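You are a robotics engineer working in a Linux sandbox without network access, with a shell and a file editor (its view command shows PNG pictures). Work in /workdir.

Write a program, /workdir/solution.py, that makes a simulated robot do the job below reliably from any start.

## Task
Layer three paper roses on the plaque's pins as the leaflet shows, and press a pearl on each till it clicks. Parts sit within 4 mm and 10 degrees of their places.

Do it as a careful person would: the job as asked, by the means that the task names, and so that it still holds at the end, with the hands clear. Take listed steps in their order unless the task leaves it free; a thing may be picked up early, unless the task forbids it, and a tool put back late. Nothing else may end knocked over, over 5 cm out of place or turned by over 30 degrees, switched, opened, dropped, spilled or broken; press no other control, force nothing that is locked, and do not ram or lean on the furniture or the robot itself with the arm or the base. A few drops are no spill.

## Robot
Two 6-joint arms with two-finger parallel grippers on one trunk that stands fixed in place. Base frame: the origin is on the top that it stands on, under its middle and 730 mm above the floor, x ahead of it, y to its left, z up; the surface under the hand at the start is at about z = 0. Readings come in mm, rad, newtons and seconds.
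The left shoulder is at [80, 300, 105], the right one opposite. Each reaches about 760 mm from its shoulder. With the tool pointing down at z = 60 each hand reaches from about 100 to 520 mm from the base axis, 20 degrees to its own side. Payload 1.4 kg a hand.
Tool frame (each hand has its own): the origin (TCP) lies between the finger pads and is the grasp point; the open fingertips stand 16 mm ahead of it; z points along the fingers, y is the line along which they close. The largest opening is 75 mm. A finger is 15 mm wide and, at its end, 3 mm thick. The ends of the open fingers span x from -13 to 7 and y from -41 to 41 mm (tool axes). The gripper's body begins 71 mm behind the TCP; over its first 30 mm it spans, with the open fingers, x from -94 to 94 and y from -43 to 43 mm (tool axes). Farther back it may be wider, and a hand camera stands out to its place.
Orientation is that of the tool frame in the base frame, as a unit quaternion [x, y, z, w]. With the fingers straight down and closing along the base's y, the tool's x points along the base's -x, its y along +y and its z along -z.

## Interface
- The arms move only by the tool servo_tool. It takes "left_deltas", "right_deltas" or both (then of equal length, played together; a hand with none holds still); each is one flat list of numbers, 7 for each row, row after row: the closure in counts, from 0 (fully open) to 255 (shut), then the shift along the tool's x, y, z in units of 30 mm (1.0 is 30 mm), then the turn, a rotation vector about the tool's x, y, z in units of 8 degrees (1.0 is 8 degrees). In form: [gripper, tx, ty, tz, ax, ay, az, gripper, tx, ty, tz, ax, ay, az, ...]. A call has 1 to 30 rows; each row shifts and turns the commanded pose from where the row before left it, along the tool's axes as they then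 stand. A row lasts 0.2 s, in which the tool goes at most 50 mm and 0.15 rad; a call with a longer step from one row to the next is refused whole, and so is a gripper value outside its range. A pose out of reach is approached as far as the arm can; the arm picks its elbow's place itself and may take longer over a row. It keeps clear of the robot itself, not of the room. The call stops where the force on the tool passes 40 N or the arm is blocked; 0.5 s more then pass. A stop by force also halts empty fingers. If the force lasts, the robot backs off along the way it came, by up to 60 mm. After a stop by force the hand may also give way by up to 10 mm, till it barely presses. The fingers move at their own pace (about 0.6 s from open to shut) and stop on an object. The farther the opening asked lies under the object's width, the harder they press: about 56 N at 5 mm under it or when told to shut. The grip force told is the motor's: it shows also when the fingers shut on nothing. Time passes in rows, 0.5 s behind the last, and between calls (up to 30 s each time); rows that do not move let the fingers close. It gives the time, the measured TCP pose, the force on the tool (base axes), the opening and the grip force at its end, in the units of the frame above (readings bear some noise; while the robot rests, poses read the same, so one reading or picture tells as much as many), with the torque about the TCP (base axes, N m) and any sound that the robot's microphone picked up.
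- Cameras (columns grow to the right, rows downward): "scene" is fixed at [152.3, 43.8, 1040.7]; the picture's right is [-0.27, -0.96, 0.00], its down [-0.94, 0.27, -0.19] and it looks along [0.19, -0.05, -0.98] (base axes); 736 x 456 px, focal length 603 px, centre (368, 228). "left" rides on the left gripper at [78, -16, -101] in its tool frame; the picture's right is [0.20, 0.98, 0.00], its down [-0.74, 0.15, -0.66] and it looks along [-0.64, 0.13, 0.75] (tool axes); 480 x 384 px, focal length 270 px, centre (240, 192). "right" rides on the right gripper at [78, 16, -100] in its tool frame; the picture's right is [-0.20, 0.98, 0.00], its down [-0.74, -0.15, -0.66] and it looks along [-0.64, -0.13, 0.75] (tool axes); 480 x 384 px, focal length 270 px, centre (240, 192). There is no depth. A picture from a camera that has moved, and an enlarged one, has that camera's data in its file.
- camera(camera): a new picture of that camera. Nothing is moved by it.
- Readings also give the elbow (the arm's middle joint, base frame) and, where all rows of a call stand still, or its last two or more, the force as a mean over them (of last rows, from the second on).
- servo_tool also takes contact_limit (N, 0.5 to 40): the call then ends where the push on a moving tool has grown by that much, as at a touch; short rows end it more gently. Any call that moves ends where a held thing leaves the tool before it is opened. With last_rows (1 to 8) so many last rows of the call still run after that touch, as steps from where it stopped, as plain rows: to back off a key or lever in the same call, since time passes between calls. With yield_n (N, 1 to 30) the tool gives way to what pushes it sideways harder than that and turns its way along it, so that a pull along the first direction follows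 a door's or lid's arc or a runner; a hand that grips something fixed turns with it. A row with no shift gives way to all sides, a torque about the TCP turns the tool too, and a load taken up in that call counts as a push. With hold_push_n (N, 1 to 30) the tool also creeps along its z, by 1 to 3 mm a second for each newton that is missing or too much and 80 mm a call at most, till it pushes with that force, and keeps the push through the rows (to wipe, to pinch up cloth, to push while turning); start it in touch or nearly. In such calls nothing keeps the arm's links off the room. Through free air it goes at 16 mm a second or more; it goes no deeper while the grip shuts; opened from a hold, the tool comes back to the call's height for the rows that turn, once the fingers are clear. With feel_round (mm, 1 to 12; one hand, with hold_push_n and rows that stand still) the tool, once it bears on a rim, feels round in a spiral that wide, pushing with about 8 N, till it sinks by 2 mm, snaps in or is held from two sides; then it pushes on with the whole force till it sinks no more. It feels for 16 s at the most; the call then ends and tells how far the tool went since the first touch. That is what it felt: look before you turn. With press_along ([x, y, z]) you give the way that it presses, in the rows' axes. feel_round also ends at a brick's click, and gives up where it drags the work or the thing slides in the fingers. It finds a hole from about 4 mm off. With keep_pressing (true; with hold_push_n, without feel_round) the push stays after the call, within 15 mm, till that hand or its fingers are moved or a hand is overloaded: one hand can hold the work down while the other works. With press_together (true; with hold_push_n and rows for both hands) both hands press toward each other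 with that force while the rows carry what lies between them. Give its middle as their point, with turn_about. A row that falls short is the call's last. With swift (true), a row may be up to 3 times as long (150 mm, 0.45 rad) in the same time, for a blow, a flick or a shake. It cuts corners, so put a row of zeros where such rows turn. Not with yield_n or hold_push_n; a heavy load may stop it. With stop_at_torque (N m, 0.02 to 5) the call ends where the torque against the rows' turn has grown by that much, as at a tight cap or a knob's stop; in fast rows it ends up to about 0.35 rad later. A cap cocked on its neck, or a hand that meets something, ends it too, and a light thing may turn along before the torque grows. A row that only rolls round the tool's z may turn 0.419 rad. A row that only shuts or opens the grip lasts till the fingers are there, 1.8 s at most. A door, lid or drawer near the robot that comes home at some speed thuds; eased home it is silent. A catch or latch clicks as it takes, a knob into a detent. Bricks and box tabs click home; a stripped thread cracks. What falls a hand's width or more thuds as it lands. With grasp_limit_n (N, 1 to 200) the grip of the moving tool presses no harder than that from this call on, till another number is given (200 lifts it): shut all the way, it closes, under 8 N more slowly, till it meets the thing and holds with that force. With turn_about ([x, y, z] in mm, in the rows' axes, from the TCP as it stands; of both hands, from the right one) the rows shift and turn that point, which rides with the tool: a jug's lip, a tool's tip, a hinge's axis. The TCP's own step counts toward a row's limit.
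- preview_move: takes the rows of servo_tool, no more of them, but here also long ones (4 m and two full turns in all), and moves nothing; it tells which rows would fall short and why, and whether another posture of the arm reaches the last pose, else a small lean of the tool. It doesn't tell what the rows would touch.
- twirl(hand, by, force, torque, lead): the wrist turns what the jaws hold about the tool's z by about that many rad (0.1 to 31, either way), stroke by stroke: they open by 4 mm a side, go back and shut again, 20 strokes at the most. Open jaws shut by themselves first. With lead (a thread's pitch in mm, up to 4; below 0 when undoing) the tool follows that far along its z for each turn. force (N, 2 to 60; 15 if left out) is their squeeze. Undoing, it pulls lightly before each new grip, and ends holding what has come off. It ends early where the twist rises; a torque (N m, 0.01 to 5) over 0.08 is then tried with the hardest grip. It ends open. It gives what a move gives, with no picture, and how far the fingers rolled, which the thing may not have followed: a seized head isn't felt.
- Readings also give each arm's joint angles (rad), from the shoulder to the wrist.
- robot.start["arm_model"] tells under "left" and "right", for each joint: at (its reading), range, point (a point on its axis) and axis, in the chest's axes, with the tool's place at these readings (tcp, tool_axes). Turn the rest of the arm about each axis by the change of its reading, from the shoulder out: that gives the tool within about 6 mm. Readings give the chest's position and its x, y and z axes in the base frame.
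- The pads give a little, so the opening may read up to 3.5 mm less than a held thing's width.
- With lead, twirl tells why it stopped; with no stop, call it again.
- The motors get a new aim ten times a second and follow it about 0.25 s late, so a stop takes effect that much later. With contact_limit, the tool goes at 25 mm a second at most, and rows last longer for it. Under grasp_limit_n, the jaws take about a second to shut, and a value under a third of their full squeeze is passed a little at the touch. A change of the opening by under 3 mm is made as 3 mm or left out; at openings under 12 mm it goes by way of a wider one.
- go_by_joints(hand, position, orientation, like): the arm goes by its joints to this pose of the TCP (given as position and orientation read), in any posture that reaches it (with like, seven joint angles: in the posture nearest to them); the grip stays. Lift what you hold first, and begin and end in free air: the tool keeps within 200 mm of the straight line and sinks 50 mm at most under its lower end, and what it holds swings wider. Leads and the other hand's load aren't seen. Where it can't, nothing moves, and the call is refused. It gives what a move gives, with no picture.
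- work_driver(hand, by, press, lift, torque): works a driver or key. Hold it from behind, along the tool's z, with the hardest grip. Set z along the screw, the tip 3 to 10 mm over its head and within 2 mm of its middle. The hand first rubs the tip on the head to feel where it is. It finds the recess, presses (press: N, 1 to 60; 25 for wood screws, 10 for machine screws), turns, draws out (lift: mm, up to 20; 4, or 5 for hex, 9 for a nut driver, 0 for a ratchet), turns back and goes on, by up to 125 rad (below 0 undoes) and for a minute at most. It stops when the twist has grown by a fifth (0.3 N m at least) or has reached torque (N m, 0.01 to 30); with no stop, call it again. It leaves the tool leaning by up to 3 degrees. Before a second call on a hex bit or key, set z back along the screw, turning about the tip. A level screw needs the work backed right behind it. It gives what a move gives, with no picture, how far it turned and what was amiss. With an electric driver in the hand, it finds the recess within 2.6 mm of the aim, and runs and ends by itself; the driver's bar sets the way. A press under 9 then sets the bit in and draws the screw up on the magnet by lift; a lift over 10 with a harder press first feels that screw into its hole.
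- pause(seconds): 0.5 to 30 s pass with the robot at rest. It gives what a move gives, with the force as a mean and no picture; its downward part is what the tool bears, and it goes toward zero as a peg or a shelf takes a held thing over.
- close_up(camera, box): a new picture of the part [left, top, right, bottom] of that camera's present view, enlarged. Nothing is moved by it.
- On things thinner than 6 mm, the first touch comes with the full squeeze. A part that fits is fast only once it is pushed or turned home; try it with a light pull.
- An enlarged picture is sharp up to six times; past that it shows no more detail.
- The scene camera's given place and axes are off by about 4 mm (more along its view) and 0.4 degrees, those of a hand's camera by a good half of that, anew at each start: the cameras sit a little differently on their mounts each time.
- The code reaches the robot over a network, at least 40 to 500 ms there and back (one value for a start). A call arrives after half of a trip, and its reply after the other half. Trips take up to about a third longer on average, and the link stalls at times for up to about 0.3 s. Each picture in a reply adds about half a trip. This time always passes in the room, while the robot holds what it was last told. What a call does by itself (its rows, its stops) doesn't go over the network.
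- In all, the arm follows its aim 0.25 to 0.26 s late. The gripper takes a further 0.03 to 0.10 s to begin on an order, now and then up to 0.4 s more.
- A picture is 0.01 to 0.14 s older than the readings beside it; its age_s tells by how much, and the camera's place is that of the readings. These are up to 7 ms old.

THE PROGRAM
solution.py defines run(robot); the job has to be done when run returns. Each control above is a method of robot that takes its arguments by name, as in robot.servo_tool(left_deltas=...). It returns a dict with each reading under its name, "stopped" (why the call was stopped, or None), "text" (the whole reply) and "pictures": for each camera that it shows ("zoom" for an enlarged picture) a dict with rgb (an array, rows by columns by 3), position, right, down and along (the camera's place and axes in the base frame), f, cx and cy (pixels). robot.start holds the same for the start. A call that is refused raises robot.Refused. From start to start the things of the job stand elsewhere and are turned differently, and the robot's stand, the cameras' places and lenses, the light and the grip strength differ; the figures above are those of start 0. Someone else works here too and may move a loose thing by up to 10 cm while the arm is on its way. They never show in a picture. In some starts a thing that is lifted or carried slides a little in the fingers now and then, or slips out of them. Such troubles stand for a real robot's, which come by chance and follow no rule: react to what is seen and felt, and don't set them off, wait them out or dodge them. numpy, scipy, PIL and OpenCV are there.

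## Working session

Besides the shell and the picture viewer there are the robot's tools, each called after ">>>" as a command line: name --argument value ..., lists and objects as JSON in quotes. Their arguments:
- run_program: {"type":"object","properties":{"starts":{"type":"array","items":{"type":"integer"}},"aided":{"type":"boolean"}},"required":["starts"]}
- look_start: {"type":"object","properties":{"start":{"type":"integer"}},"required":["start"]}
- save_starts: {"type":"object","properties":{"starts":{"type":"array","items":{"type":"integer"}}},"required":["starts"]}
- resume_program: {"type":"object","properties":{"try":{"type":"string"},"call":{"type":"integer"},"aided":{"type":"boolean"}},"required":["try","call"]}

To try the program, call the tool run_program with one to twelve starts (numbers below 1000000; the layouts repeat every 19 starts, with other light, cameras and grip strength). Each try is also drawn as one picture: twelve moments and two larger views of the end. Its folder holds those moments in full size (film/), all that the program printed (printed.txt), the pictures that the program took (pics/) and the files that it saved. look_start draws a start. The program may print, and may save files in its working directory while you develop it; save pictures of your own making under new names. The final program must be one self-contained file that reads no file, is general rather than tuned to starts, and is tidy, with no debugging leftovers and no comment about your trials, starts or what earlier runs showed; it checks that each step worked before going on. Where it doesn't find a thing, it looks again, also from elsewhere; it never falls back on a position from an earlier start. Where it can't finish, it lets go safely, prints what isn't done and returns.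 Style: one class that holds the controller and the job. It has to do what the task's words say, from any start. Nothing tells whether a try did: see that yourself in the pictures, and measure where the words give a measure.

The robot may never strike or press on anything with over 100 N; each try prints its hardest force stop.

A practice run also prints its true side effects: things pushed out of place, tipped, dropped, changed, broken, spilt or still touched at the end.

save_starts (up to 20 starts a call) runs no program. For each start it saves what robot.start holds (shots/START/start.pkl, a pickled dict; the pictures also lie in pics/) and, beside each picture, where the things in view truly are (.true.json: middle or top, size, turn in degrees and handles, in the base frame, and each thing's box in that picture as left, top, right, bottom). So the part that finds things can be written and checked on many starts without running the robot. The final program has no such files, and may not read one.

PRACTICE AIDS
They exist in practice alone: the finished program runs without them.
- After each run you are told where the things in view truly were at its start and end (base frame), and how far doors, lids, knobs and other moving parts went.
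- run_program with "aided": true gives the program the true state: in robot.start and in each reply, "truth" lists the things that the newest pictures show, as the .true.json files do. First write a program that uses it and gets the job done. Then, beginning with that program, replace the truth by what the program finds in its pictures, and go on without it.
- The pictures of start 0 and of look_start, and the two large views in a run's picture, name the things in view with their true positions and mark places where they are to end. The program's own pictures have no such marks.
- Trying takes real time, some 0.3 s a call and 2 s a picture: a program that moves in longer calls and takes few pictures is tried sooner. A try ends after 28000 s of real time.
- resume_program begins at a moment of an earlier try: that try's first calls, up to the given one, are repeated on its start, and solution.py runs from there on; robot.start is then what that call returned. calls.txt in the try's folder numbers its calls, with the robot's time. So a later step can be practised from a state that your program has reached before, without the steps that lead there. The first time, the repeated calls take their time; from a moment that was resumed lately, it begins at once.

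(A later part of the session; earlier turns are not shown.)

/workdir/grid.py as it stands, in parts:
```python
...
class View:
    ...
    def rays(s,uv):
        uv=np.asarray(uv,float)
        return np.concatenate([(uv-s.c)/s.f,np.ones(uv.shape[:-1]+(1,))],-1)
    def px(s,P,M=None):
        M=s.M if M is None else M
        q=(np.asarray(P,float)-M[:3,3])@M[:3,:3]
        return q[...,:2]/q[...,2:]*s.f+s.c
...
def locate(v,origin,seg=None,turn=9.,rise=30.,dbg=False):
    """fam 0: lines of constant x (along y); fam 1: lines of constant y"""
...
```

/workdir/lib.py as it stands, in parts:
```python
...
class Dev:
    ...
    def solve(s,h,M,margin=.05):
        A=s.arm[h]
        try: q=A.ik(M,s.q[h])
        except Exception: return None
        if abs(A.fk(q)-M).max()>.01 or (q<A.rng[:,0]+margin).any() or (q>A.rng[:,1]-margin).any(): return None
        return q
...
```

View /workdir/tmp/a.png

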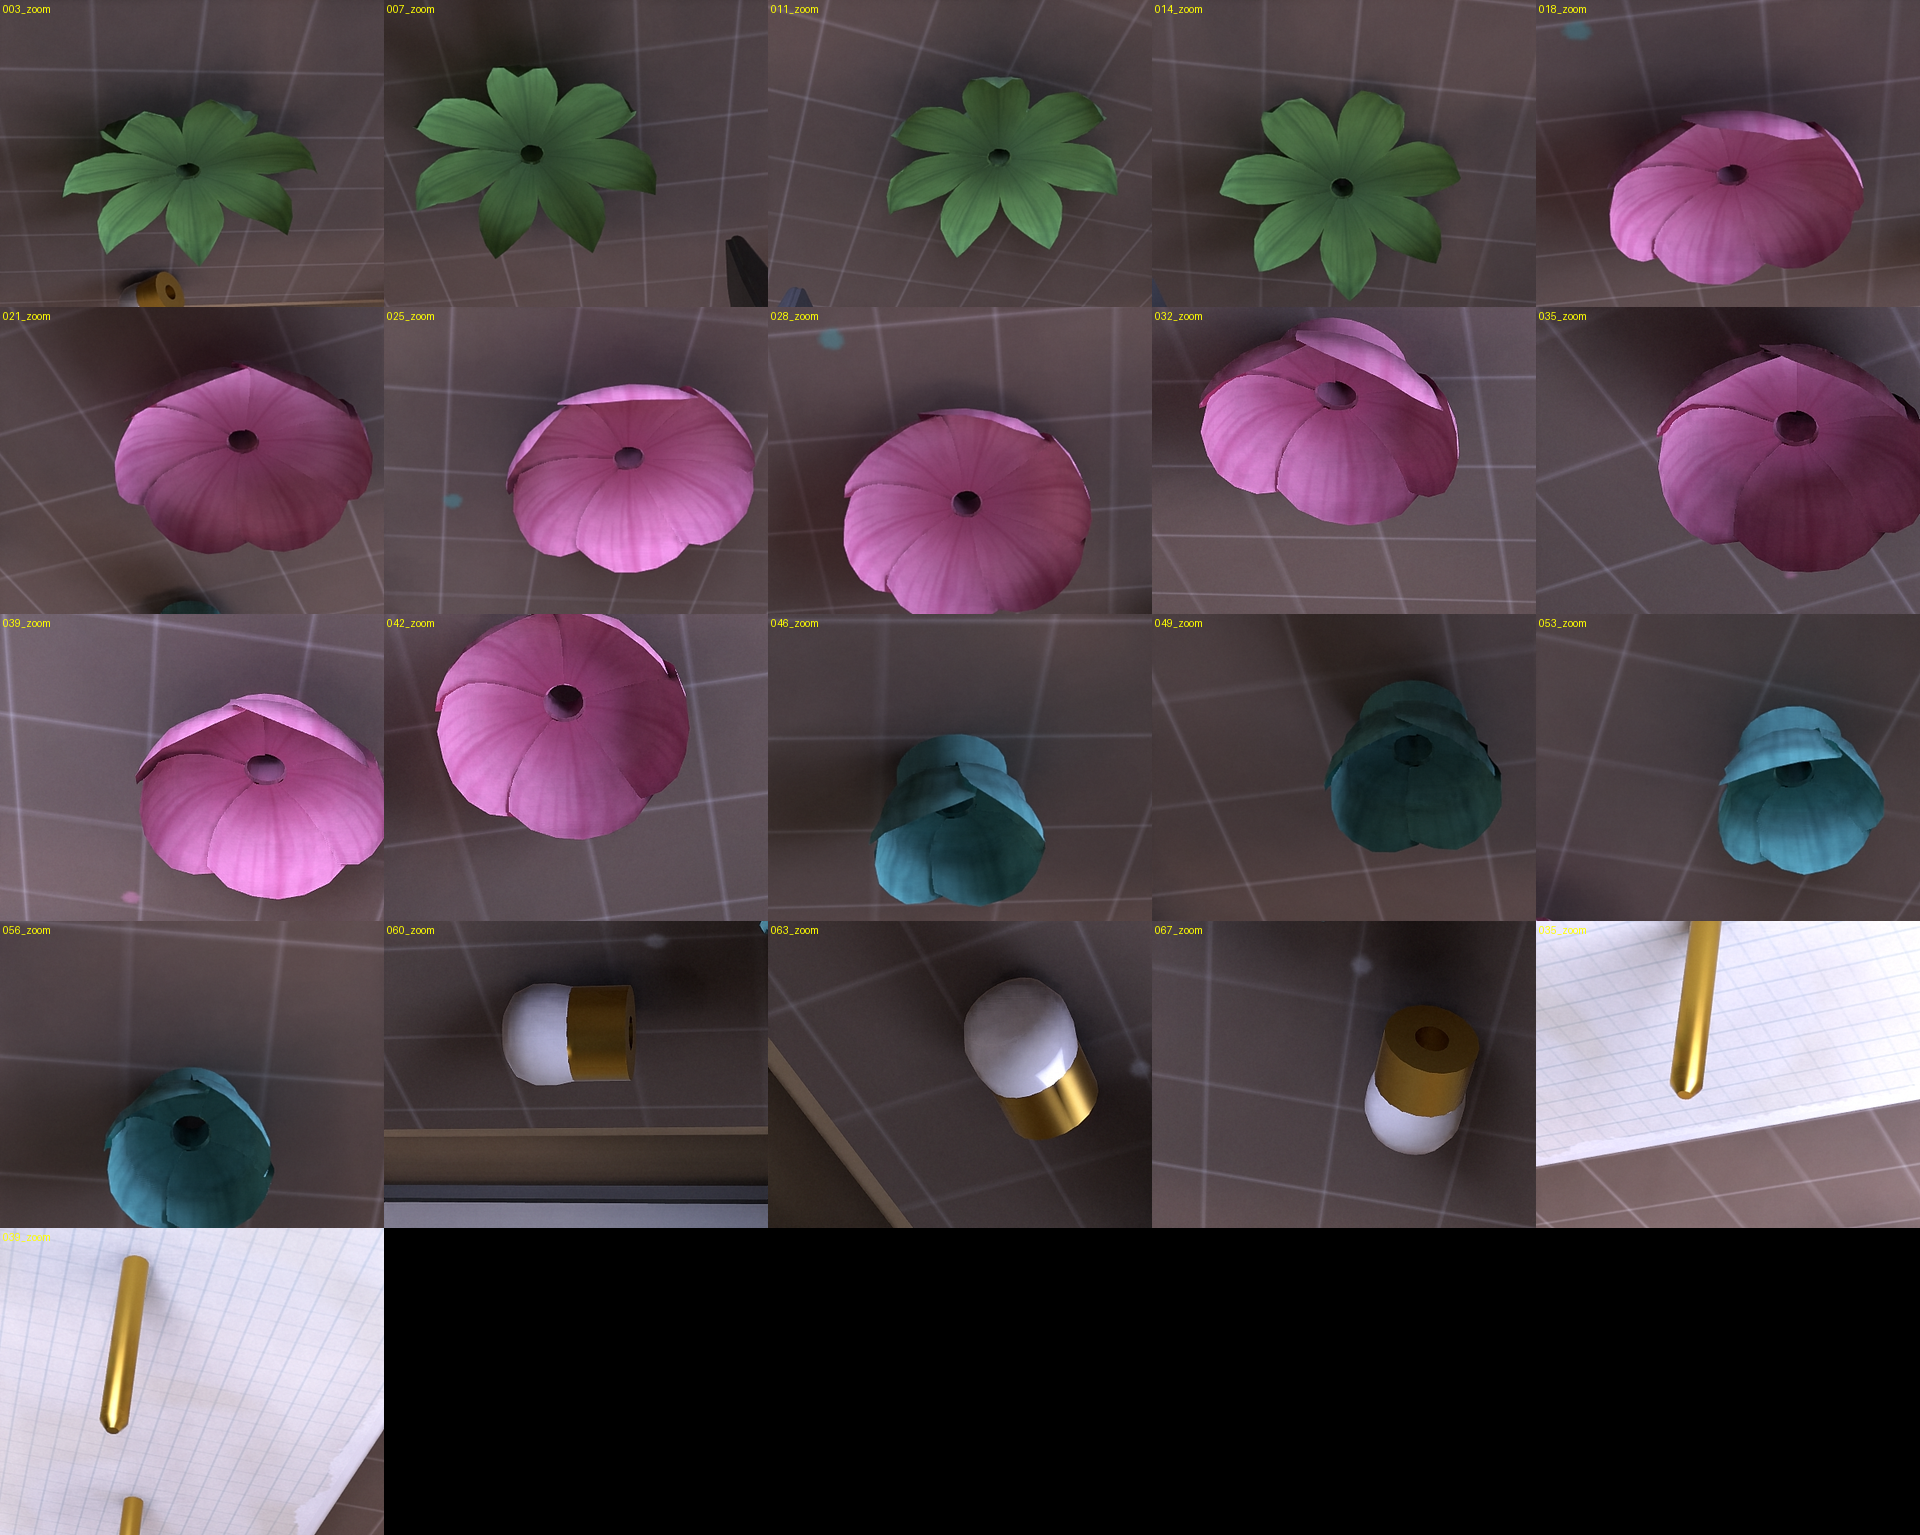

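```bash
cd /workdir; ls; cat kin.py; cat grid.py; cat lib.py; cat solution.py
```

```text
__pycache__
grid.py
kin.py
lib.py
mont.py
pics
runs
shots
solution.py
start0
t1.py
t2.py
t3.py
t4.py
t5.py
tmp
import numpy as np
from scipy.spatial.transform import Rotation as Rot
def T(R,p):
    M=np.eye(4);M[:3,:3]=R;M[:3,3]=p;return M
def rv(v): return Rot.from_rotvec(v).as_matrix()
def pose(r,h): return T(Rot.from_quat(r[h+'_orientation']).as_matrix(),r[h+'_position'])
def joints(r,h): return np.delete(np.array(r[h+'_joint angles']),2)
class Arm:
    def __init__(s,start,h):
        m=start['arm_model'][h]; keep=[0,1,3,4,5,6]
        c=np.array(start['chest position']); 
        s.at=np.array(m['at'])[keep]; s.rng=np.array(m['range'])[keep]
        s.pt=np.array(m['point'])[keep]+np.array([0,0,c[2]]); s.ax=np.array(m['axis'])[keep]; s.ax/=np.linalg.norm(s.ax,axis=1)[:,None]
        U,_,V=np.linalg.svd(np.array(m['tool_axes']).T)
        s.T0=T(U@V,np.array(m['tcp'])+[0,0,c[2]])
    def fk(s,q,jac=False):
        M=np.eye(4); P=[];A=[]
        for a,p,d in zip(s.ax,s.pt,q-s.at):
            P.append(M[:3,:3]@p+M[:3,3]);A.append(M[:3,:3]@a)
            R=rv(a*d); M=M@T(R,p-R@p)
        M=M@s.T0
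        if not jac: return M
        P=np.array(P);A=np.array(A)
        return M,np.vstack([np.cross(A,M[:3,3]-P).T,A.T]),P
    def ik(s,M,q):
        q=q.copy()
        for i in range(30):
            F,J,_=s.fk(q,True)
            e=np.r_[M[:3,3]-F[:3,3],Rot.from_matrix(M[:3,:3]@F[:3,:3].T).as_rotvec()]
            d=np.linalg.solve(J,e); q+=d/max(1,abs(d).max()/.3)
            if abs(d).max()<1e-6: break
        return q
import numpy as np, cv2
from scipy import ndimage as ndi
from scipy.spatial.transform import Rotation as Rot
from kin import T, rv
PITCH=20.; MAT=9.
class View:
    def __init__(s,p):
        s.rgb=p['rgb']; s.f=p['f']; s.c=np.array([p['cx'],p['cy']])-.5
        U,_,V=np.linalg.svd(np.array([p['right'],p['down'],p['along']]).T)
        s.told=T(U@V,p['position']); s.M=s.told.copy()
    def rays(s,uv):
        uv=np.asarray(uv,float)
        return np.concatenate([(uv-s.c)/s.f,np.ones(uv.shape[:-1]+(1,))],-1)
    def px(s,P,M=None):
        M=s.M if M is None else M
        q=(np.asarray(P,float)-M[:3,3])@M[:3,:3]
        return q[...,:2]/q[...,2:]*s.f+s.c
    def at(s,uv,z,M=None):
        M=s.M if M is None else M
        d=s.rays(uv)@M[:3,:3].T
        return M[:3,3]+d*((z-M[2,3])/d[...,2:])
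def segments(v,sig=1.1):
    rgb=v.rgb.astype('f4'); g=np.log(rgb.mean(2)+8)
    D=lambda a,b: ndi.gaussian_filter(g,sig,order=(a,b))
    gx,gy,xx,xy,yy=D(0,1),D(1,0),D(0,2),D(1,1),D(2,0)
    lam=(xx+yy)/2-np.hypot((xx-yy)/2,xy); lam2=xx+yy-lam
    th=.5*np.arctan2(-2*xy,yy-xx); nx,ny=np.cos(th),np.sin(th)
    t=-(gx*nx+gy*ny)/np.minimum(lam,-1e-6)
    sm=cv2.GaussianBlur(rgb,(0,0),2.); r,gg,b=sm[...,0],sm[...,1],sm[...,2]
    ok=(lam<-.006)&(abs(lam2)<-.45*lam)&(abs(t)*np.maximum(abs(nx),abs(ny))<.6)&(r>gg*.98)&(r<gg*1.5)&(b>gg*.85)&(b<r*1.12)
    ok[:3]=ok[-3:]=False; ok[:,:3]=ok[:,-3:]=False
    yy_,xx_=np.nonzero(ok); n=np.c_[nx[ok],ny[ok]]; uv=np.c_[xx_,yy_]+n*t[ok][:,None]
    A=v.at(uv,MAT); B=v.at(uv+n[:,::-1]*[1,-1],MAT); d=B-A; ang=np.arctan2(abs(d[:,1]),abs(d[:,0]))
    down=(v.rays(uv)@v.M[:3,:3].T)[:,2]<-.15
    out=[]
    for fam,sel in enumerate([ang>np.radians(60),ang<np.radians(30)]):
        sel=sel&down
        m=np.zeros(ok.shape,np.uint8); m[yy_[sel],xx_[sel]]=1
        k,lab=cv2.connectedComponents(m,connectivity=8); l=lab[yy_[sel],xx_[sel]]; p=uv[sel]
        cnt=np.bincount(l,minlength=k); c=np.maximum(cnt,1)
        mu=np.c_[np.bincount(l,p[:,0],k),np.bincount(l,p[:,1],k)]/c[:,None]; e=p-mu[l]
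        a,b_,c_=[np.bincount(l,w,k)/c for w in (e[:,0]**2,e[:,0]*e[:,1],e[:,1]**2)]
        big=(a+c_)/2+np.hypot((a-c_)/2,b_); small=a+c_-big; ph=.5*np.arctan2(2*b_,a-c_)
        good=(cnt>=7)&(small<.35**2)
        h=np.c_[np.cos(ph),np.sin(ph)]*np.sqrt(big)[:,None]
        out.append(np.c_[mu-h,mu+h,np.full(k,fam),cnt][good])
    return np.vstack(out)
def locate(v,origin,seg=None,turn=9.,rise=30.,dbg=False):
    """fam 0: lines of constant x (along y); fam 1: lines of constant y"""
    seg=segments(v) if seg is None else seg
    if len(seg)<10: return None
    a,b=v.rays(seg[:,:2]),v.rays(seg[:,2:4]); fam=seg[:,4].astype(int); cnt=np.minimum(seg[:,5],40)
    axis=np.eye(3)[1-fam]; n=np.cross(a,b); n/=np.linalg.norm(n,axis=1)[:,None]
    R=v.M[:3,:3].copy()
    for s in (.1,.07,.05,.03,.02,.015,.01,.01):
        nw=n@R.T; e=(nw*axis).sum(1); J=np.cross(nw,axis); w=cnt**2/(1+(e/s)**2)**2
        R=rv(-np.linalg.solve((J.T*w)@J+np.eye(3)*1,(J.T*w)@e))@R
    e=((n@R.T)*axis).sum(1); w=cnt*(abs(e)<.04)
    d=((a+b)/2)@R.T; off=(d[:,:2]/-d[:,2:])[np.arange(len(d)),fam]
    w=w*(d[:,2]<-.15)/(1+(np.hypot(d[:,0],d[:,1])/d[:,2])**2)
    hs=v.M[2,3]-MAT+np.arange(-rise,rise,.5); hs=hs[hs>25]
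    E=np.exp(2j*np.pi*hs[:,None]*off/PITCH); S=np.stack([E@(w*(fam==k)) for k in (0,1)],1)
    i=np.argmax(abs(S).sum(1)); xy=origin-np.angle(S[i])*PITCH/2/np.pi
    xy+=np.round((v.M[:2,3]-xy)/PITCH)*PITCH
    M=T(R,np.r_[xy,hs[i]+MAT])
    ends=np.vstack([a,b]); fam2=np.r_[fam,fam]; ax2=np.vstack([axis,axis]); c2=np.r_[cnt,cnt]; idx=np.arange(len(fam2))
    for s in (6,4,3,2,1.5,1,.7,.5,.4,.4):
        d=ends@M[:3,:3].T; t=(MAT-M[2,3])/np.minimum(d[:,2],-.05); P=M[:3,3]+d*t[:,None]
        e=(P[idx,fam2]-origin[fam2]+PITCH/2)%PITCH-PITCH/2
        g=np.eye(3)[fam2]-np.outer(d[idx,fam2]/np.minimum(d[:,2],-.05),[0,0,1])
        k=v.f/t/np.linalg.norm(g,axis=1); e=e*k
        J=np.c_[g,np.cross(d*t[:,None],g)]*k[:,None]
        w=c2/20/(1+(e/s)**2)**2*(d[:,2]<-.15)
        H=(J.T*w)@J+np.diag([1e-4]*3+[1]*3); x=-np.linalg.solve(H,(J.T*w)@e)
        M=T(rv(x[3:])@M[:3,:3],M[:3,3]+x[:3])
    inl=abs(e)<.7; C=np.linalg.inv(H)*.2**2
    return dict(M=M,n=[int(inl[fam2==k].sum()//2) for k in (0,1)],frac=float(c2[inl].sum()/c2.sum()),rms=float(np.sqrt(np.mean(e[inl]**2))) if inl.any() else 9,sd=np.sqrt(np.diag(C)),seg=seg,inl=inl[:len(seg)]&inl[len(seg):])
import numpy as np, pickle, time
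from kin import *
from grid import *
np.set_printoptions(precision=2,suppress=True,linewidth=200)
R0=np.diag([-1.,1,-1])
def ori(psi,th,roll=0): return rv([0,0,np.radians(psi)])@rv([0,-np.radians(th),0])@rv([np.radians(roll),0,0])@R0
def inv(M): return T(M[:3,:3].T,-M[:3,:3].T@M[:3,3])
def logR(R): return Rot.from_matrix(R).as_rotvec()
class Dev:
    def __init__(s,robot):
        s.robot=robot; s.log=[('start',{},robot.start)]; s.last=robot.start
        s.arm={h:Arm(robot.start,h) for h in ('left','right')}
        s.q={h:joints(robot.start,h) for h in s.arm}; s.grip={h:0 for h in s.arm}
    def call(s,name,tag=None,**k):
        r=getattr(s.robot,name)(**k); s.log.append((name,dict(k,tag=tag,qc={h:q.copy() for h,q in s.q.items()}),r))
        if 'left_position' in r: s.last=r
        if r['stopped'] or 'out of reach' in r['text']: print(name,r['stopped'],[l for l in r['text'].split('\n') if 'reach' in l])
        return r
    def rows(s,h,qs,step=40,ang=.13):
        A=s.arm[h]; q0=s.q[h]; out=[]
        for q in qs:
            n=1
            while True:
                Ms=[A.fk(q0+(q-q0)*i/n) for i in range(n+1)]
                D=[inv(a)@b for a,b in zip(Ms,Ms[1:])]
                if all(np.linalg.norm(d[:3,3])<step and np.linalg.norm(logR(d[:3,:3]))<ang for d in D): break
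                n+=1
            out+=[[s.grip[h],*(d[:3,3]/30),*(logR(d[:3,:3])/np.radians(8))] for d in D]; q0=q
        s.q[h]=q0
        return out
    def goq(s,h,qs,rest=0,step=40,**k):
        rows=s.rows(h,qs,step)+[[s.grip[h],0,0,0,0,0,0]]*rest
        for i in range(0,len(rows),30):
            r=s.call('servo_tool',**{h+'_deltas':[float(x) for row in rows[i:i+30] for x in row]},**k)
        return r
    def solve(s,h,M,margin=.05):
        A=s.arm[h]
        try: q=A.ik(M,s.q[h])
        except Exception: return None
        if abs(A.fk(q)-M).max()>.01 or (q<A.rng[:,0]+margin).any() or (q>A.rng[:,1]-margin).any(): return None
        return q
    def pic(s,c,tag=None): return View(s.call('camera',tag,camera=c)['pictures'][c])
    def zoom(s,c,box,tag=None): return View(s.call('close_up',tag,camera=c,box=[float(x) for x in box])['pictures']['zoom'])
    def save(s): pickle.dump(s.log,open('log.pkl','wb'))
def best_ik(d,h,M,margin=.05):
    A=d.arm[h]
    for seed in [d.q[h],A.at]+[A.at+np.array([a,-.3,0,b,c,e]) for a in (.6,) for b in (-.8,0) for c in (-.8,.8) for e in (-1,1)]:
        try: q=A.ik(M,seed)
        except Exception: continue
        if abs(A.fk(q)-M).max()<.01 and (q>A.rng[:,0]+margin).all() and (q<A.rng[:,1]-margin).all(): return q
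def look(d,h,org,tag=None):
    v=d.pic(h,tag); g=locate(v,org)
    if g: v.M=g['M']
    return v
def zoom_at(d,h,v,P,half=40,tag=None):
    u=v.px(P); u=np.clip(u,[half,half*.8],[480-half,384-half*.8])
    return d.zoom(h,[u[0]-half,u[1]-half*.8,u[0]+half,u[1]+half*.8],tag)
import sys; sys.path.insert(0,'/workdir')
from lib import *
def run(robot):
    d=Dev(robot); org=np.array([0.,10.]); out=open('out.txt','w')
    def go(h,psi,th,p,roll=0):
        q=best_ik(d,h,T(ori(psi,th,roll),p))
        if q is None: print('unreachable',h,psi,th,p,file=out); return False
        d.goq(h,[q],rest=1); return True
    mode=int(robot.start['pictures']['scene']['position'][1]<-60)
    if mode:
        home=d.q['right'].copy()
        go('right',80,48,[380,-130,130])
        for psi,grip in ((0,0),(-90,0),(-90,255),(0,255),(60,0)):
            d.grip['left']=grip
            if go('left',psi,0,[360,70,110]):
                vl=look(d,'left',org,('own',psi,grip)); v=look(d,'right',org,('side',psi,grip))
                P=(vl.M@inv(vl.told)@pose(d.last,'left'))[:3,3]
                zoom_at(d,'right',v,P,45,('sidez',psi,grip)); zoom_at(d,'left',vl,P,100,('ownz',psi,grip))
        d.grip['left']=0
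        go('left',0,0,[400,300,110]); d.goq('right',[home])
        for psi,th,p in ((-30,25,[325,90,90]),(-90,25,[345,110,90]),(0,-30,[340,70,100])):
            if go('left',psi,th,p):
                v=look(d,'left',org,'pin'); zoom_at(d,'left',v,[343,72,42],40,'pinz')
    else:
        for h,P in (('right',[455,-190,16]),('right',[343,-278,16]),('left',[347,172,16]),('right',[377,-220,16]),('left',[501,123,16])):
            P=np.array(P,float); az=np.degrees(np.arctan2(P[1]-(300 if h=='left' else -300),P[0]-60))
            for dpsi,th in ((0,-36),(0,30),(75,20),(-75,20),(0,0)):
                R=ori(az+dpsi,th); p=P+[0,0,15]+R@[10,0,-25]; p[2]=max(p[2],70)
                if go(h,az+dpsi,th,p):
                    v=look(d,h,org,('part',tuple(P))); zoom_at(d,h,v,P,70 if P[0]==455 else 55 if P[0]==343 else 42,('partz',tuple(P)))
    out.close(); d.save()
```

View /workdir/start0/pics/000_scene.png

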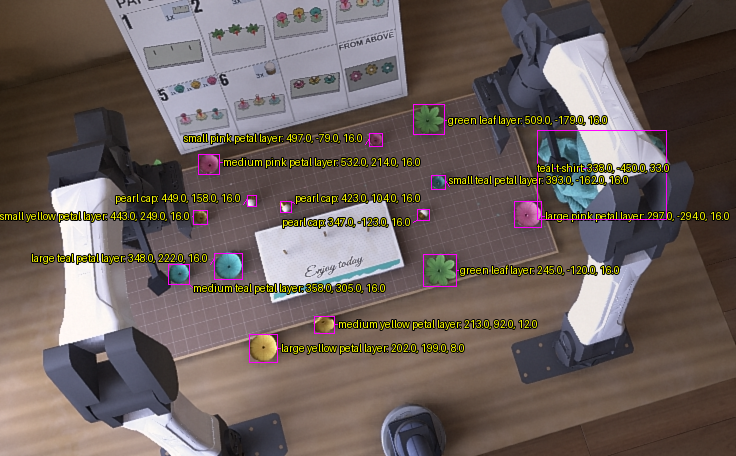

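```bash
cd /workdir; ls runs/009_start14/pics | head -80; cat mont.py; ls tmp; cat shots/14/pics/000_scene.true.json | head -60
```

```text
000_left.json
000_left.png
000_right.json
000_right.png
000_scene.json
000_scene.png
002_right.json
002_right.png
003_zoom.json
003_zoom.png
006_right.json
006_right.png
007_zoom.json
007_zoom.png
010_right.json
010_right.png
011_zoom.json
011_zoom.png
013_right.json
013_right.png
014_zoom.json
014_zoom.png
017_right.json
017_right.png
018_zoom.json
018_zoom.png
020_right.json
020_right.png
021_zoom.json
021_zoom.png
024_right.json
024_right.png
025_zoom.json
025_zoom.png
027_right.json
027_right.png
028_zoom.json
028_zoom.png
031_left.json
031_left.png
032_zoom.json
032_zoom.png
034_left.json
034_left.png
035_zoom.json
035_zoom.png
038_left.json
038_left.png
039_zoom.json
039_zoom.png
041_left.json
041_left.png
042_zoom.json
042_zoom.png
045_right.json
045_right.png
046_zoom.json
046_zoom.png
048_right.json
048_right.png
049_zoom.json
049_zoom.png
052_right.json
052_right.png
053_zoom.json
053_zoom.png
055_right.json
055_right.png
056_zoom.json
056_zoom.png
059_left.json
059_left.png
060_zoom.json
060_zoom.png
062_left.json
062_left.png
063_zoom.json
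063_zoom.png
066_left.json
066_left.png
import sys
from PIL import Image, ImageDraw
def mont(files,out,cols=3,w=None):
    ims=[Image.open(f).convert('RGB') for f in files]
    if w: ims=[i.resize((w,int(i.size[1]*w/i.size[0])),Image.LANCZOS) for i in ims]
    W=max(i.size[0] for i in ims);H=max(i.size[1] for i in ims)
    rows=(len(ims)+cols-1)//cols
    M=Image.new('RGB',(W*cols,H*rows))
    for k,(i,f) in enumerate(zip(ims,files)):
        ImageDraw.Draw(i).text((3,3),f.split('/')[-1][:-4],fill=(255,255,0))
        M.paste(i,(W*(k%cols),H*(k//cols)))
    M.save(out)
if __name__=='__main__':
    mont(sys.argv[4:],sys.argv[1],int(sys.argv[2]),int(sys.argv[3]) or None)
a.png
b.png
h.png
sc0.png
sc1.png
sc2.png
sc3.png
sc4.png
{"time_s": 0.0, "things": [{"name": "green leaf layer", "centre": [475.0, 285.0, 16.0], "size": [58.0, 58.0, 14.0], "yaw": 126.0, "tilt": 0, "foot_top_z": [9.0, 23.0], "box": [183, 127, 214, 156]}, {"name": "green leaf layer", "centre": [267.0, -322.0, 16.0], "size": [58.0, 58.0, 14.0], "yaw": 94.0, "tilt": 0, "foot_top_z": [9.0, 23.0], "box": [517, 273, 550, 306]}, {"name": "green leaf layer", "centre": [455.0, -190.0, 16.0], "size": [58.0, 58.0, 14.0], "yaw": 164.0, "tilt": 0, "foot_top_z": [9.0, 23.0], "box": [449, 160, 480, 191]}, {"name": "large pink petal layer", "centre": [343.0, -278.0, 16.0], "size": [47.0, 47.0, 14.0], "yaw": 102.0, "tilt": 0, "foot_top_z": [9.0, 23.0], "box": [498, 230, 524, 256]}, {"name": "large yellow petal layer", "centre": [184.0, 257.0, 7.0], "size": [47.0, 47.0, 14.0], "yaw": 113.0, "tilt": 0, "foot_top_z": [0.0, 14.0], "box": [178, 293, 205, 320]}, {"name": "large teal petal layer", "centre": [477.0, 174.0, 16.0], "size": [47.0, 47.0, 14.0], "yaw": 2.0, "tilt": 0, "foot_top_z": [9.0, 23.0], "box": [247, 132, 273,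 157]}, {"name": "medium pink petal layer", "centre": [347.0, 172.0, 16.0], "size": [36.0, 36.0, 14.0], "yaw": 71.0, "tilt": 0, "foot_top_z": [9.0, 23.0], "box": [242, 207, 262, 227]}, {"name": "medium yellow petal layer", "centre": [269.0, -215.0, 16.0], "size": [36.0, 36.0, 14.0], "yaw": -74.0, "tilt": 0, "foot_top_z": [9.0, 23.0], "box": [461, 272, 482, 292]}, {"name": "medium teal petal layer", "centre": [256.0, 269.0, 16.0], "size": [36.0, 36.0, 14.0], "yaw": -113.0, "tilt": 0, "foot_top_z": [9.0, 23.0], "box": [179, 254, 199, 274]}, {"name": "small pink petal layer", "centre": [502.0, -4.0, 16.0], "size": [25.0, 25.0, 14.0], "yaw": 31.0, "tilt": 0, "foot_top_z": [9.0, 23.0], "box": [355, 134, 368, 147]}, {"name": "small yellow petal layer", "centre": [526.0, -99.0, 16.0], "size": [25.0, 25.0, 14.0], "yaw": 123.0, "tilt": 0, "foot_top_z": [9.0, 23.0], "box": [409, 126, 422, 139]}, {"name": "small teal petal layer", "centre": [377.0, -220.0, 16.0], "size": [25.0, 25.0, 14.0], "yaw": -142.0, "tilt": 0, "foot_top_z": [9.0, 23.0], "box": [471, 214, 485, 227]}, {"name": "pearl cap", "centre": [551.0, 180.0, 7.0], "size": [14.0, 14.0, 18.0], "yaw": -16.0, "tilt": 87, "foot_top_z": [-3.0, 16.0], "box": [257, 103, 269, 113]}, {"name": "pearl cap", "centre": [501.0, 123.0, 16.0], "size": [14.0, 14.0, 18.0], "yaw": 88.0, "tilt": 89, "foot_top_z": [9.0, 23.0], "box": [285, 132, 296, 140]}, {"name": "pearl cap", "centre": [519.0, -197.0, 16.0], "size": [14.0, 14.0, 18.0], "yaw": 135.0, "tilt": 89, "foot_top_z": [9.0, 23.0], "box": [463, 137, 475, 148]}, {"name": "wooden heart", "centre": [499.0, -460.0, 9.0], "size": [45.0, 40.0, 18.0], "yaw": -75.0, "tilt": 0, "foot_top_z": [0.0, 18.0]}]}
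```

```bash
cd /workdir; python mont.py tmp/a.png 5 360 $(ls runs/009_start14/pics/*zoom.png)
```

```text
(no output)
```

View /workdir/tmp/a.png

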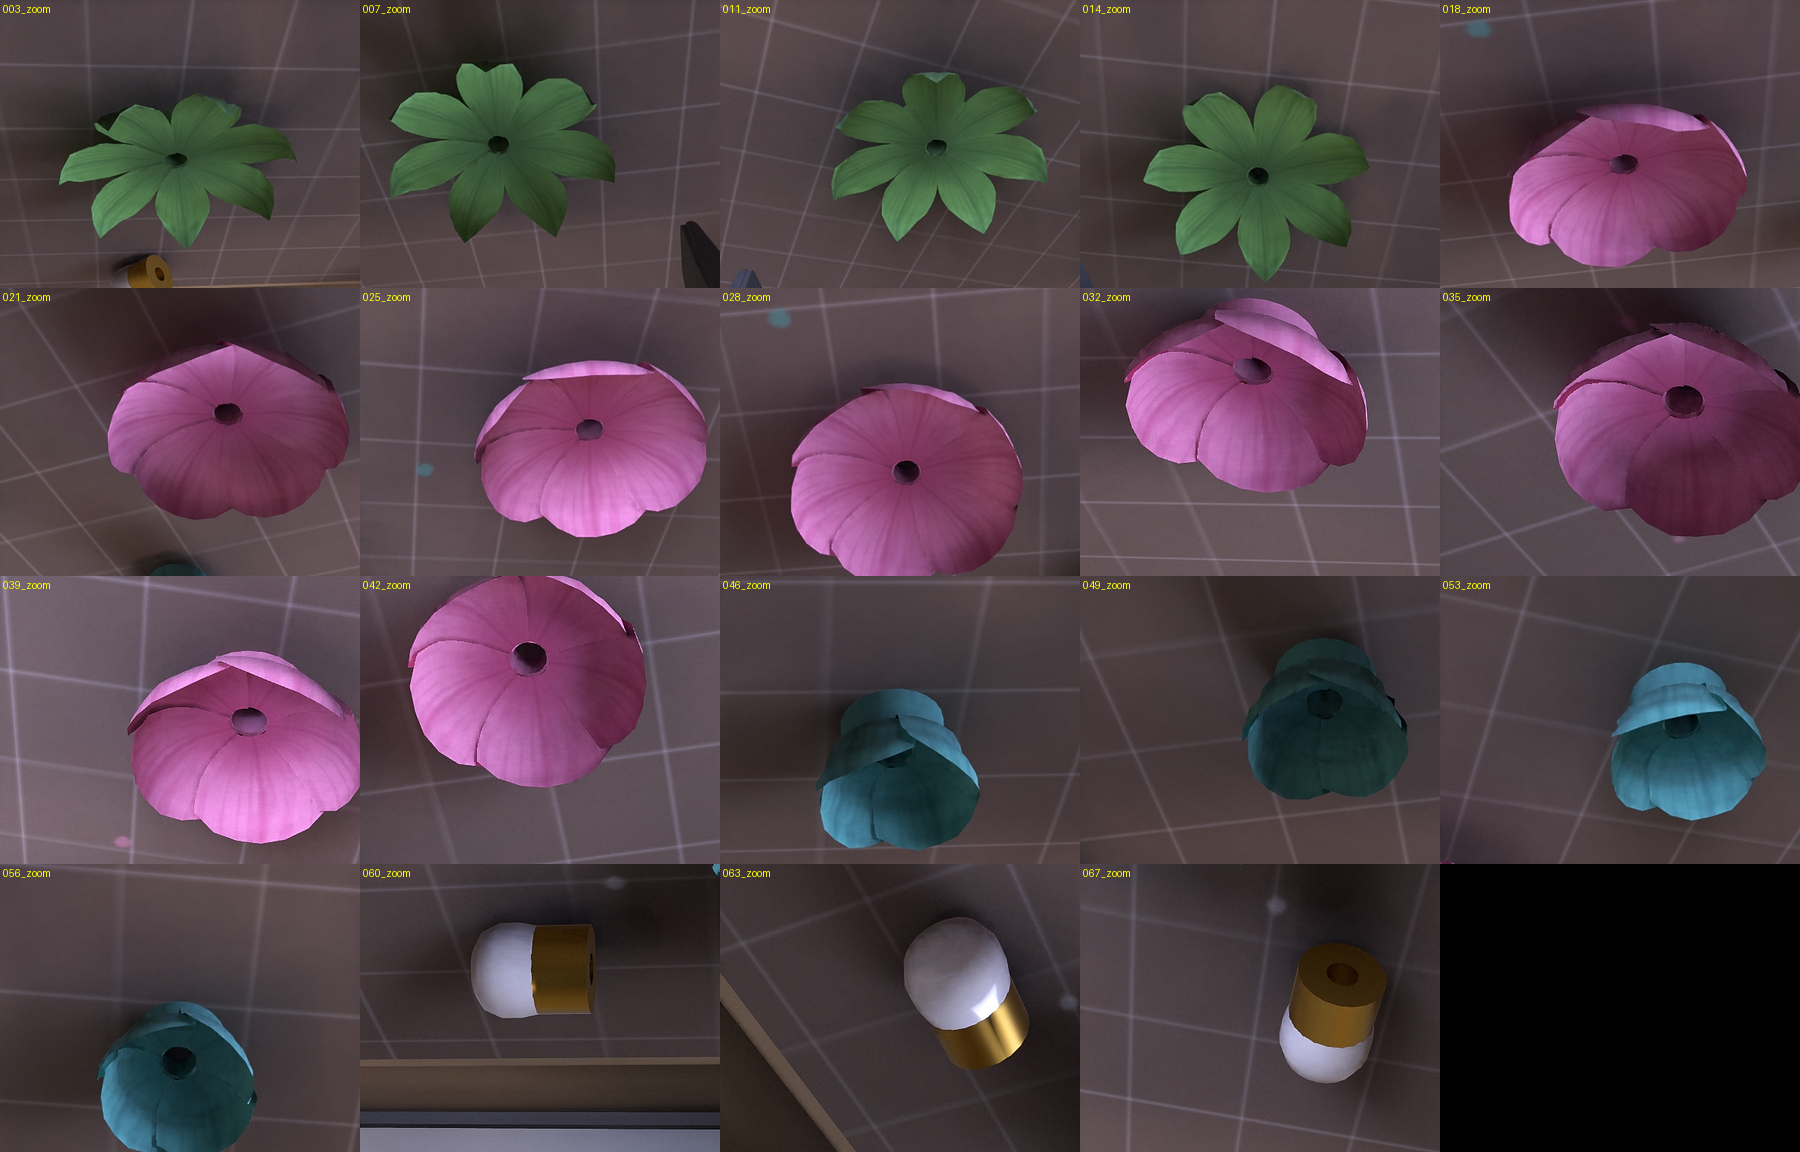

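```bash
cd /workdir; cat > t6.py <<'E'
from lib import *
import cv2
log=pickle.load(open('runs/009_start14/log.pkl','rb'))
org=np.array([0.,10.])
V={}
for i,(n,k,r) in enumerate(log):
    t=k.get('tag')
    if t and t[0]=='part':
        h=k['camera']; v=View(r['pictures'][h]); g=locate(v,org); v.M=g['M']
    if t and t[0]=='partz':
        z=View(r['pictures']['zoom']); z.M=v.M; V.setdefault(t[1],[]).append((i,z,v))
pickle.dump(V,open('tmp/V.pkl','wb'))
holes={3:(178,160),7:(498-360,145),11:(936-720,147),14:(1258-1080,176),18:(1623-1440,164),21:(228,413-288),25:(589-360,429-288),28:(905-720,471-288),32:(1252-1080,370-288),35:(1683-1440,401-288),39:(249,721-576),42:(529-360,658-576),49:(1324-1080,704-576),56:(179,1062-864),53:(1682-1440,726-576)}
for P,L in V.items():
    A=np.zeros((3,3));b=np.zeros(3);rs=[]
    for i,z,v in L:
        if i in holes:
            d=z.M[:3,:3]@z.rays(np.array(holes[i])*4/3); d/=np.linalg.norm(d); Q=np.eye(3)-np.outer(d,d); A+=Q;b+=Q@z.M[:3,3]; rs.append((Q,z.M[:3,3]))
    if rs:
        X=np.linalg.solve(A,b); print(P,X,[round(np.linalg.norm(Q@(X-c)),2) for Q,c in rs])
    print([(i,z.M[:3,3].round(0),round(z.f)) for i,z,v in L])
E
python t6.py
```

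```text
(np.float64(455.0), np.float64(-190.0), np.float64(16.0)) [ 340.84 -207.94  102.41] [np.float64(0.0)]
[(3, array([ 323., -211.,  116.]), 926), (6, array([ 446., -311.,  143.]), 926), (9, array([404., -74., 142.]), 926), (12, array([ 366., -194.,  169.]), 926)]
(np.float64(343.0), np.float64(-278.0), np.float64(16.0)) [ 348.25 -271.29   15.3 ] [np.float64(2.92), np.float64(2.92)]
[(15, array([ 207., -272.,  121.]), 1179), (18, array([ 291., -399.,  137.]), 1179), (21, array([ 315., -153.,  138.]), 1179), (24, array([ 254., -267.,  165.]), 1179)]
[(27, array([207., 215., 120.]), 1544), (30, array([278.,  75., 136.]), 1544), (33, array([352., 299., 139.]), 1544), (36, array([256., 196., 171.]), 1544)]
(np.float64(377.0), np.float64(-220.0), np.float64(16.0)) [ 382.68 -213.38    4.76] [np.float64(7.09), np.float64(7.09)]
[(39, array([ 245., -240.,  119.]), 1544), (42, array([ 345., -343.,  140.]), 1544), (45, array([ 329., -100.,  139.]), 1544), (48, array([ 289., -222.,  166.]), 1544)]
[(51, array([351., 160., 121.]), 1544), (54, array([439.,  24., 143.]), 1544), (57, array([502., 248., 145.]), 1544)]
```

```bash
cd /workdir; cat > t6.py <<'E'
from lib import *
import cv2
V=pickle.load(open('tmp/V.pkl','rb'))
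holes=[[(178,160),(498-360,145),(936-720,147),(1258-1080,176)],[(1623-1440,164),(228,413-288),(589-360,429-288),(905-720,471-288)],[(1252-1080,370-288),(1683-1440,401-288),(249,721-576),(529-360,658-576)],[None,(1324-1080,704-576),(1685-1440,724-576),(179,1062-864)]]
C={}
for (P,L),H in zip(V.items(),holes):
    A=np.zeros((3,3));b=np.zeros(3);rs=[]
    for (i,z,v),u in zip(L,H):
        if u:
            d=z.M[:3,:3]@z.rays(np.array(u)*4/3); d/=np.linalg.norm(d); Q=np.eye(3)-np.outer(d,d); A+=Q;b+=Q@z.M[:3,3]; rs.append((Q,z.M[:3,3]))
    X=np.linalg.solve(A,b); print(np.array(P),X,[round(float(np.linalg.norm(Q@(X-c))),2) for Q,c in rs]); C[P]=X
def ring(c,r,z): 
    a=np.linspace(0,2*np.pi,60); return np.c_[c[0]+r*np.cos(a),c[1]+r*np.sin(a),0*a+z]
ims=[]
for (P,L),R in zip(list(V.items())[:4],(29,23.5,18,12.5)):
    for i,z,v in L:
        im=cv2.resize((255*(z.rgb/255)**.7).astype('u1'),None,fx=1,fy=1)
        X=C[P]
        for r,zz,col in ((R,23,(255,255,0)),(2.5,X[2],(255,255,0)),(7.5,9,(255,0,0))):
            u=z.px(ring(X,r,zz)); cv2.polylines(im,[np.int32(u*16)],True,col,1,cv2.LINE_AA,4)
        ims.append(im)
M=np.vstack([np.hstack(ims[4*k:4*k+4]) for k in range(4)])
cv2.imwrite('tmp/a.png',M[...,::-1])
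E
python t6.py
```

```text
[ 455. -190.   16.] [ 465.08 -189.82   13.68] [0.79, 0.62, 0.51, 0.35]
[ 343. -278.   16.] [ 345.14 -277.     16.77] [1.73, 12.18, 6.96, 4.96]
[347. 172.  16.] [345.37 171.35   8.05] [2.7, 7.22, 12.18, 4.83]
[ 377. -220.   16.] [ 378.71 -218.64   17.57] [11.64, 7.24, 5.33]
```

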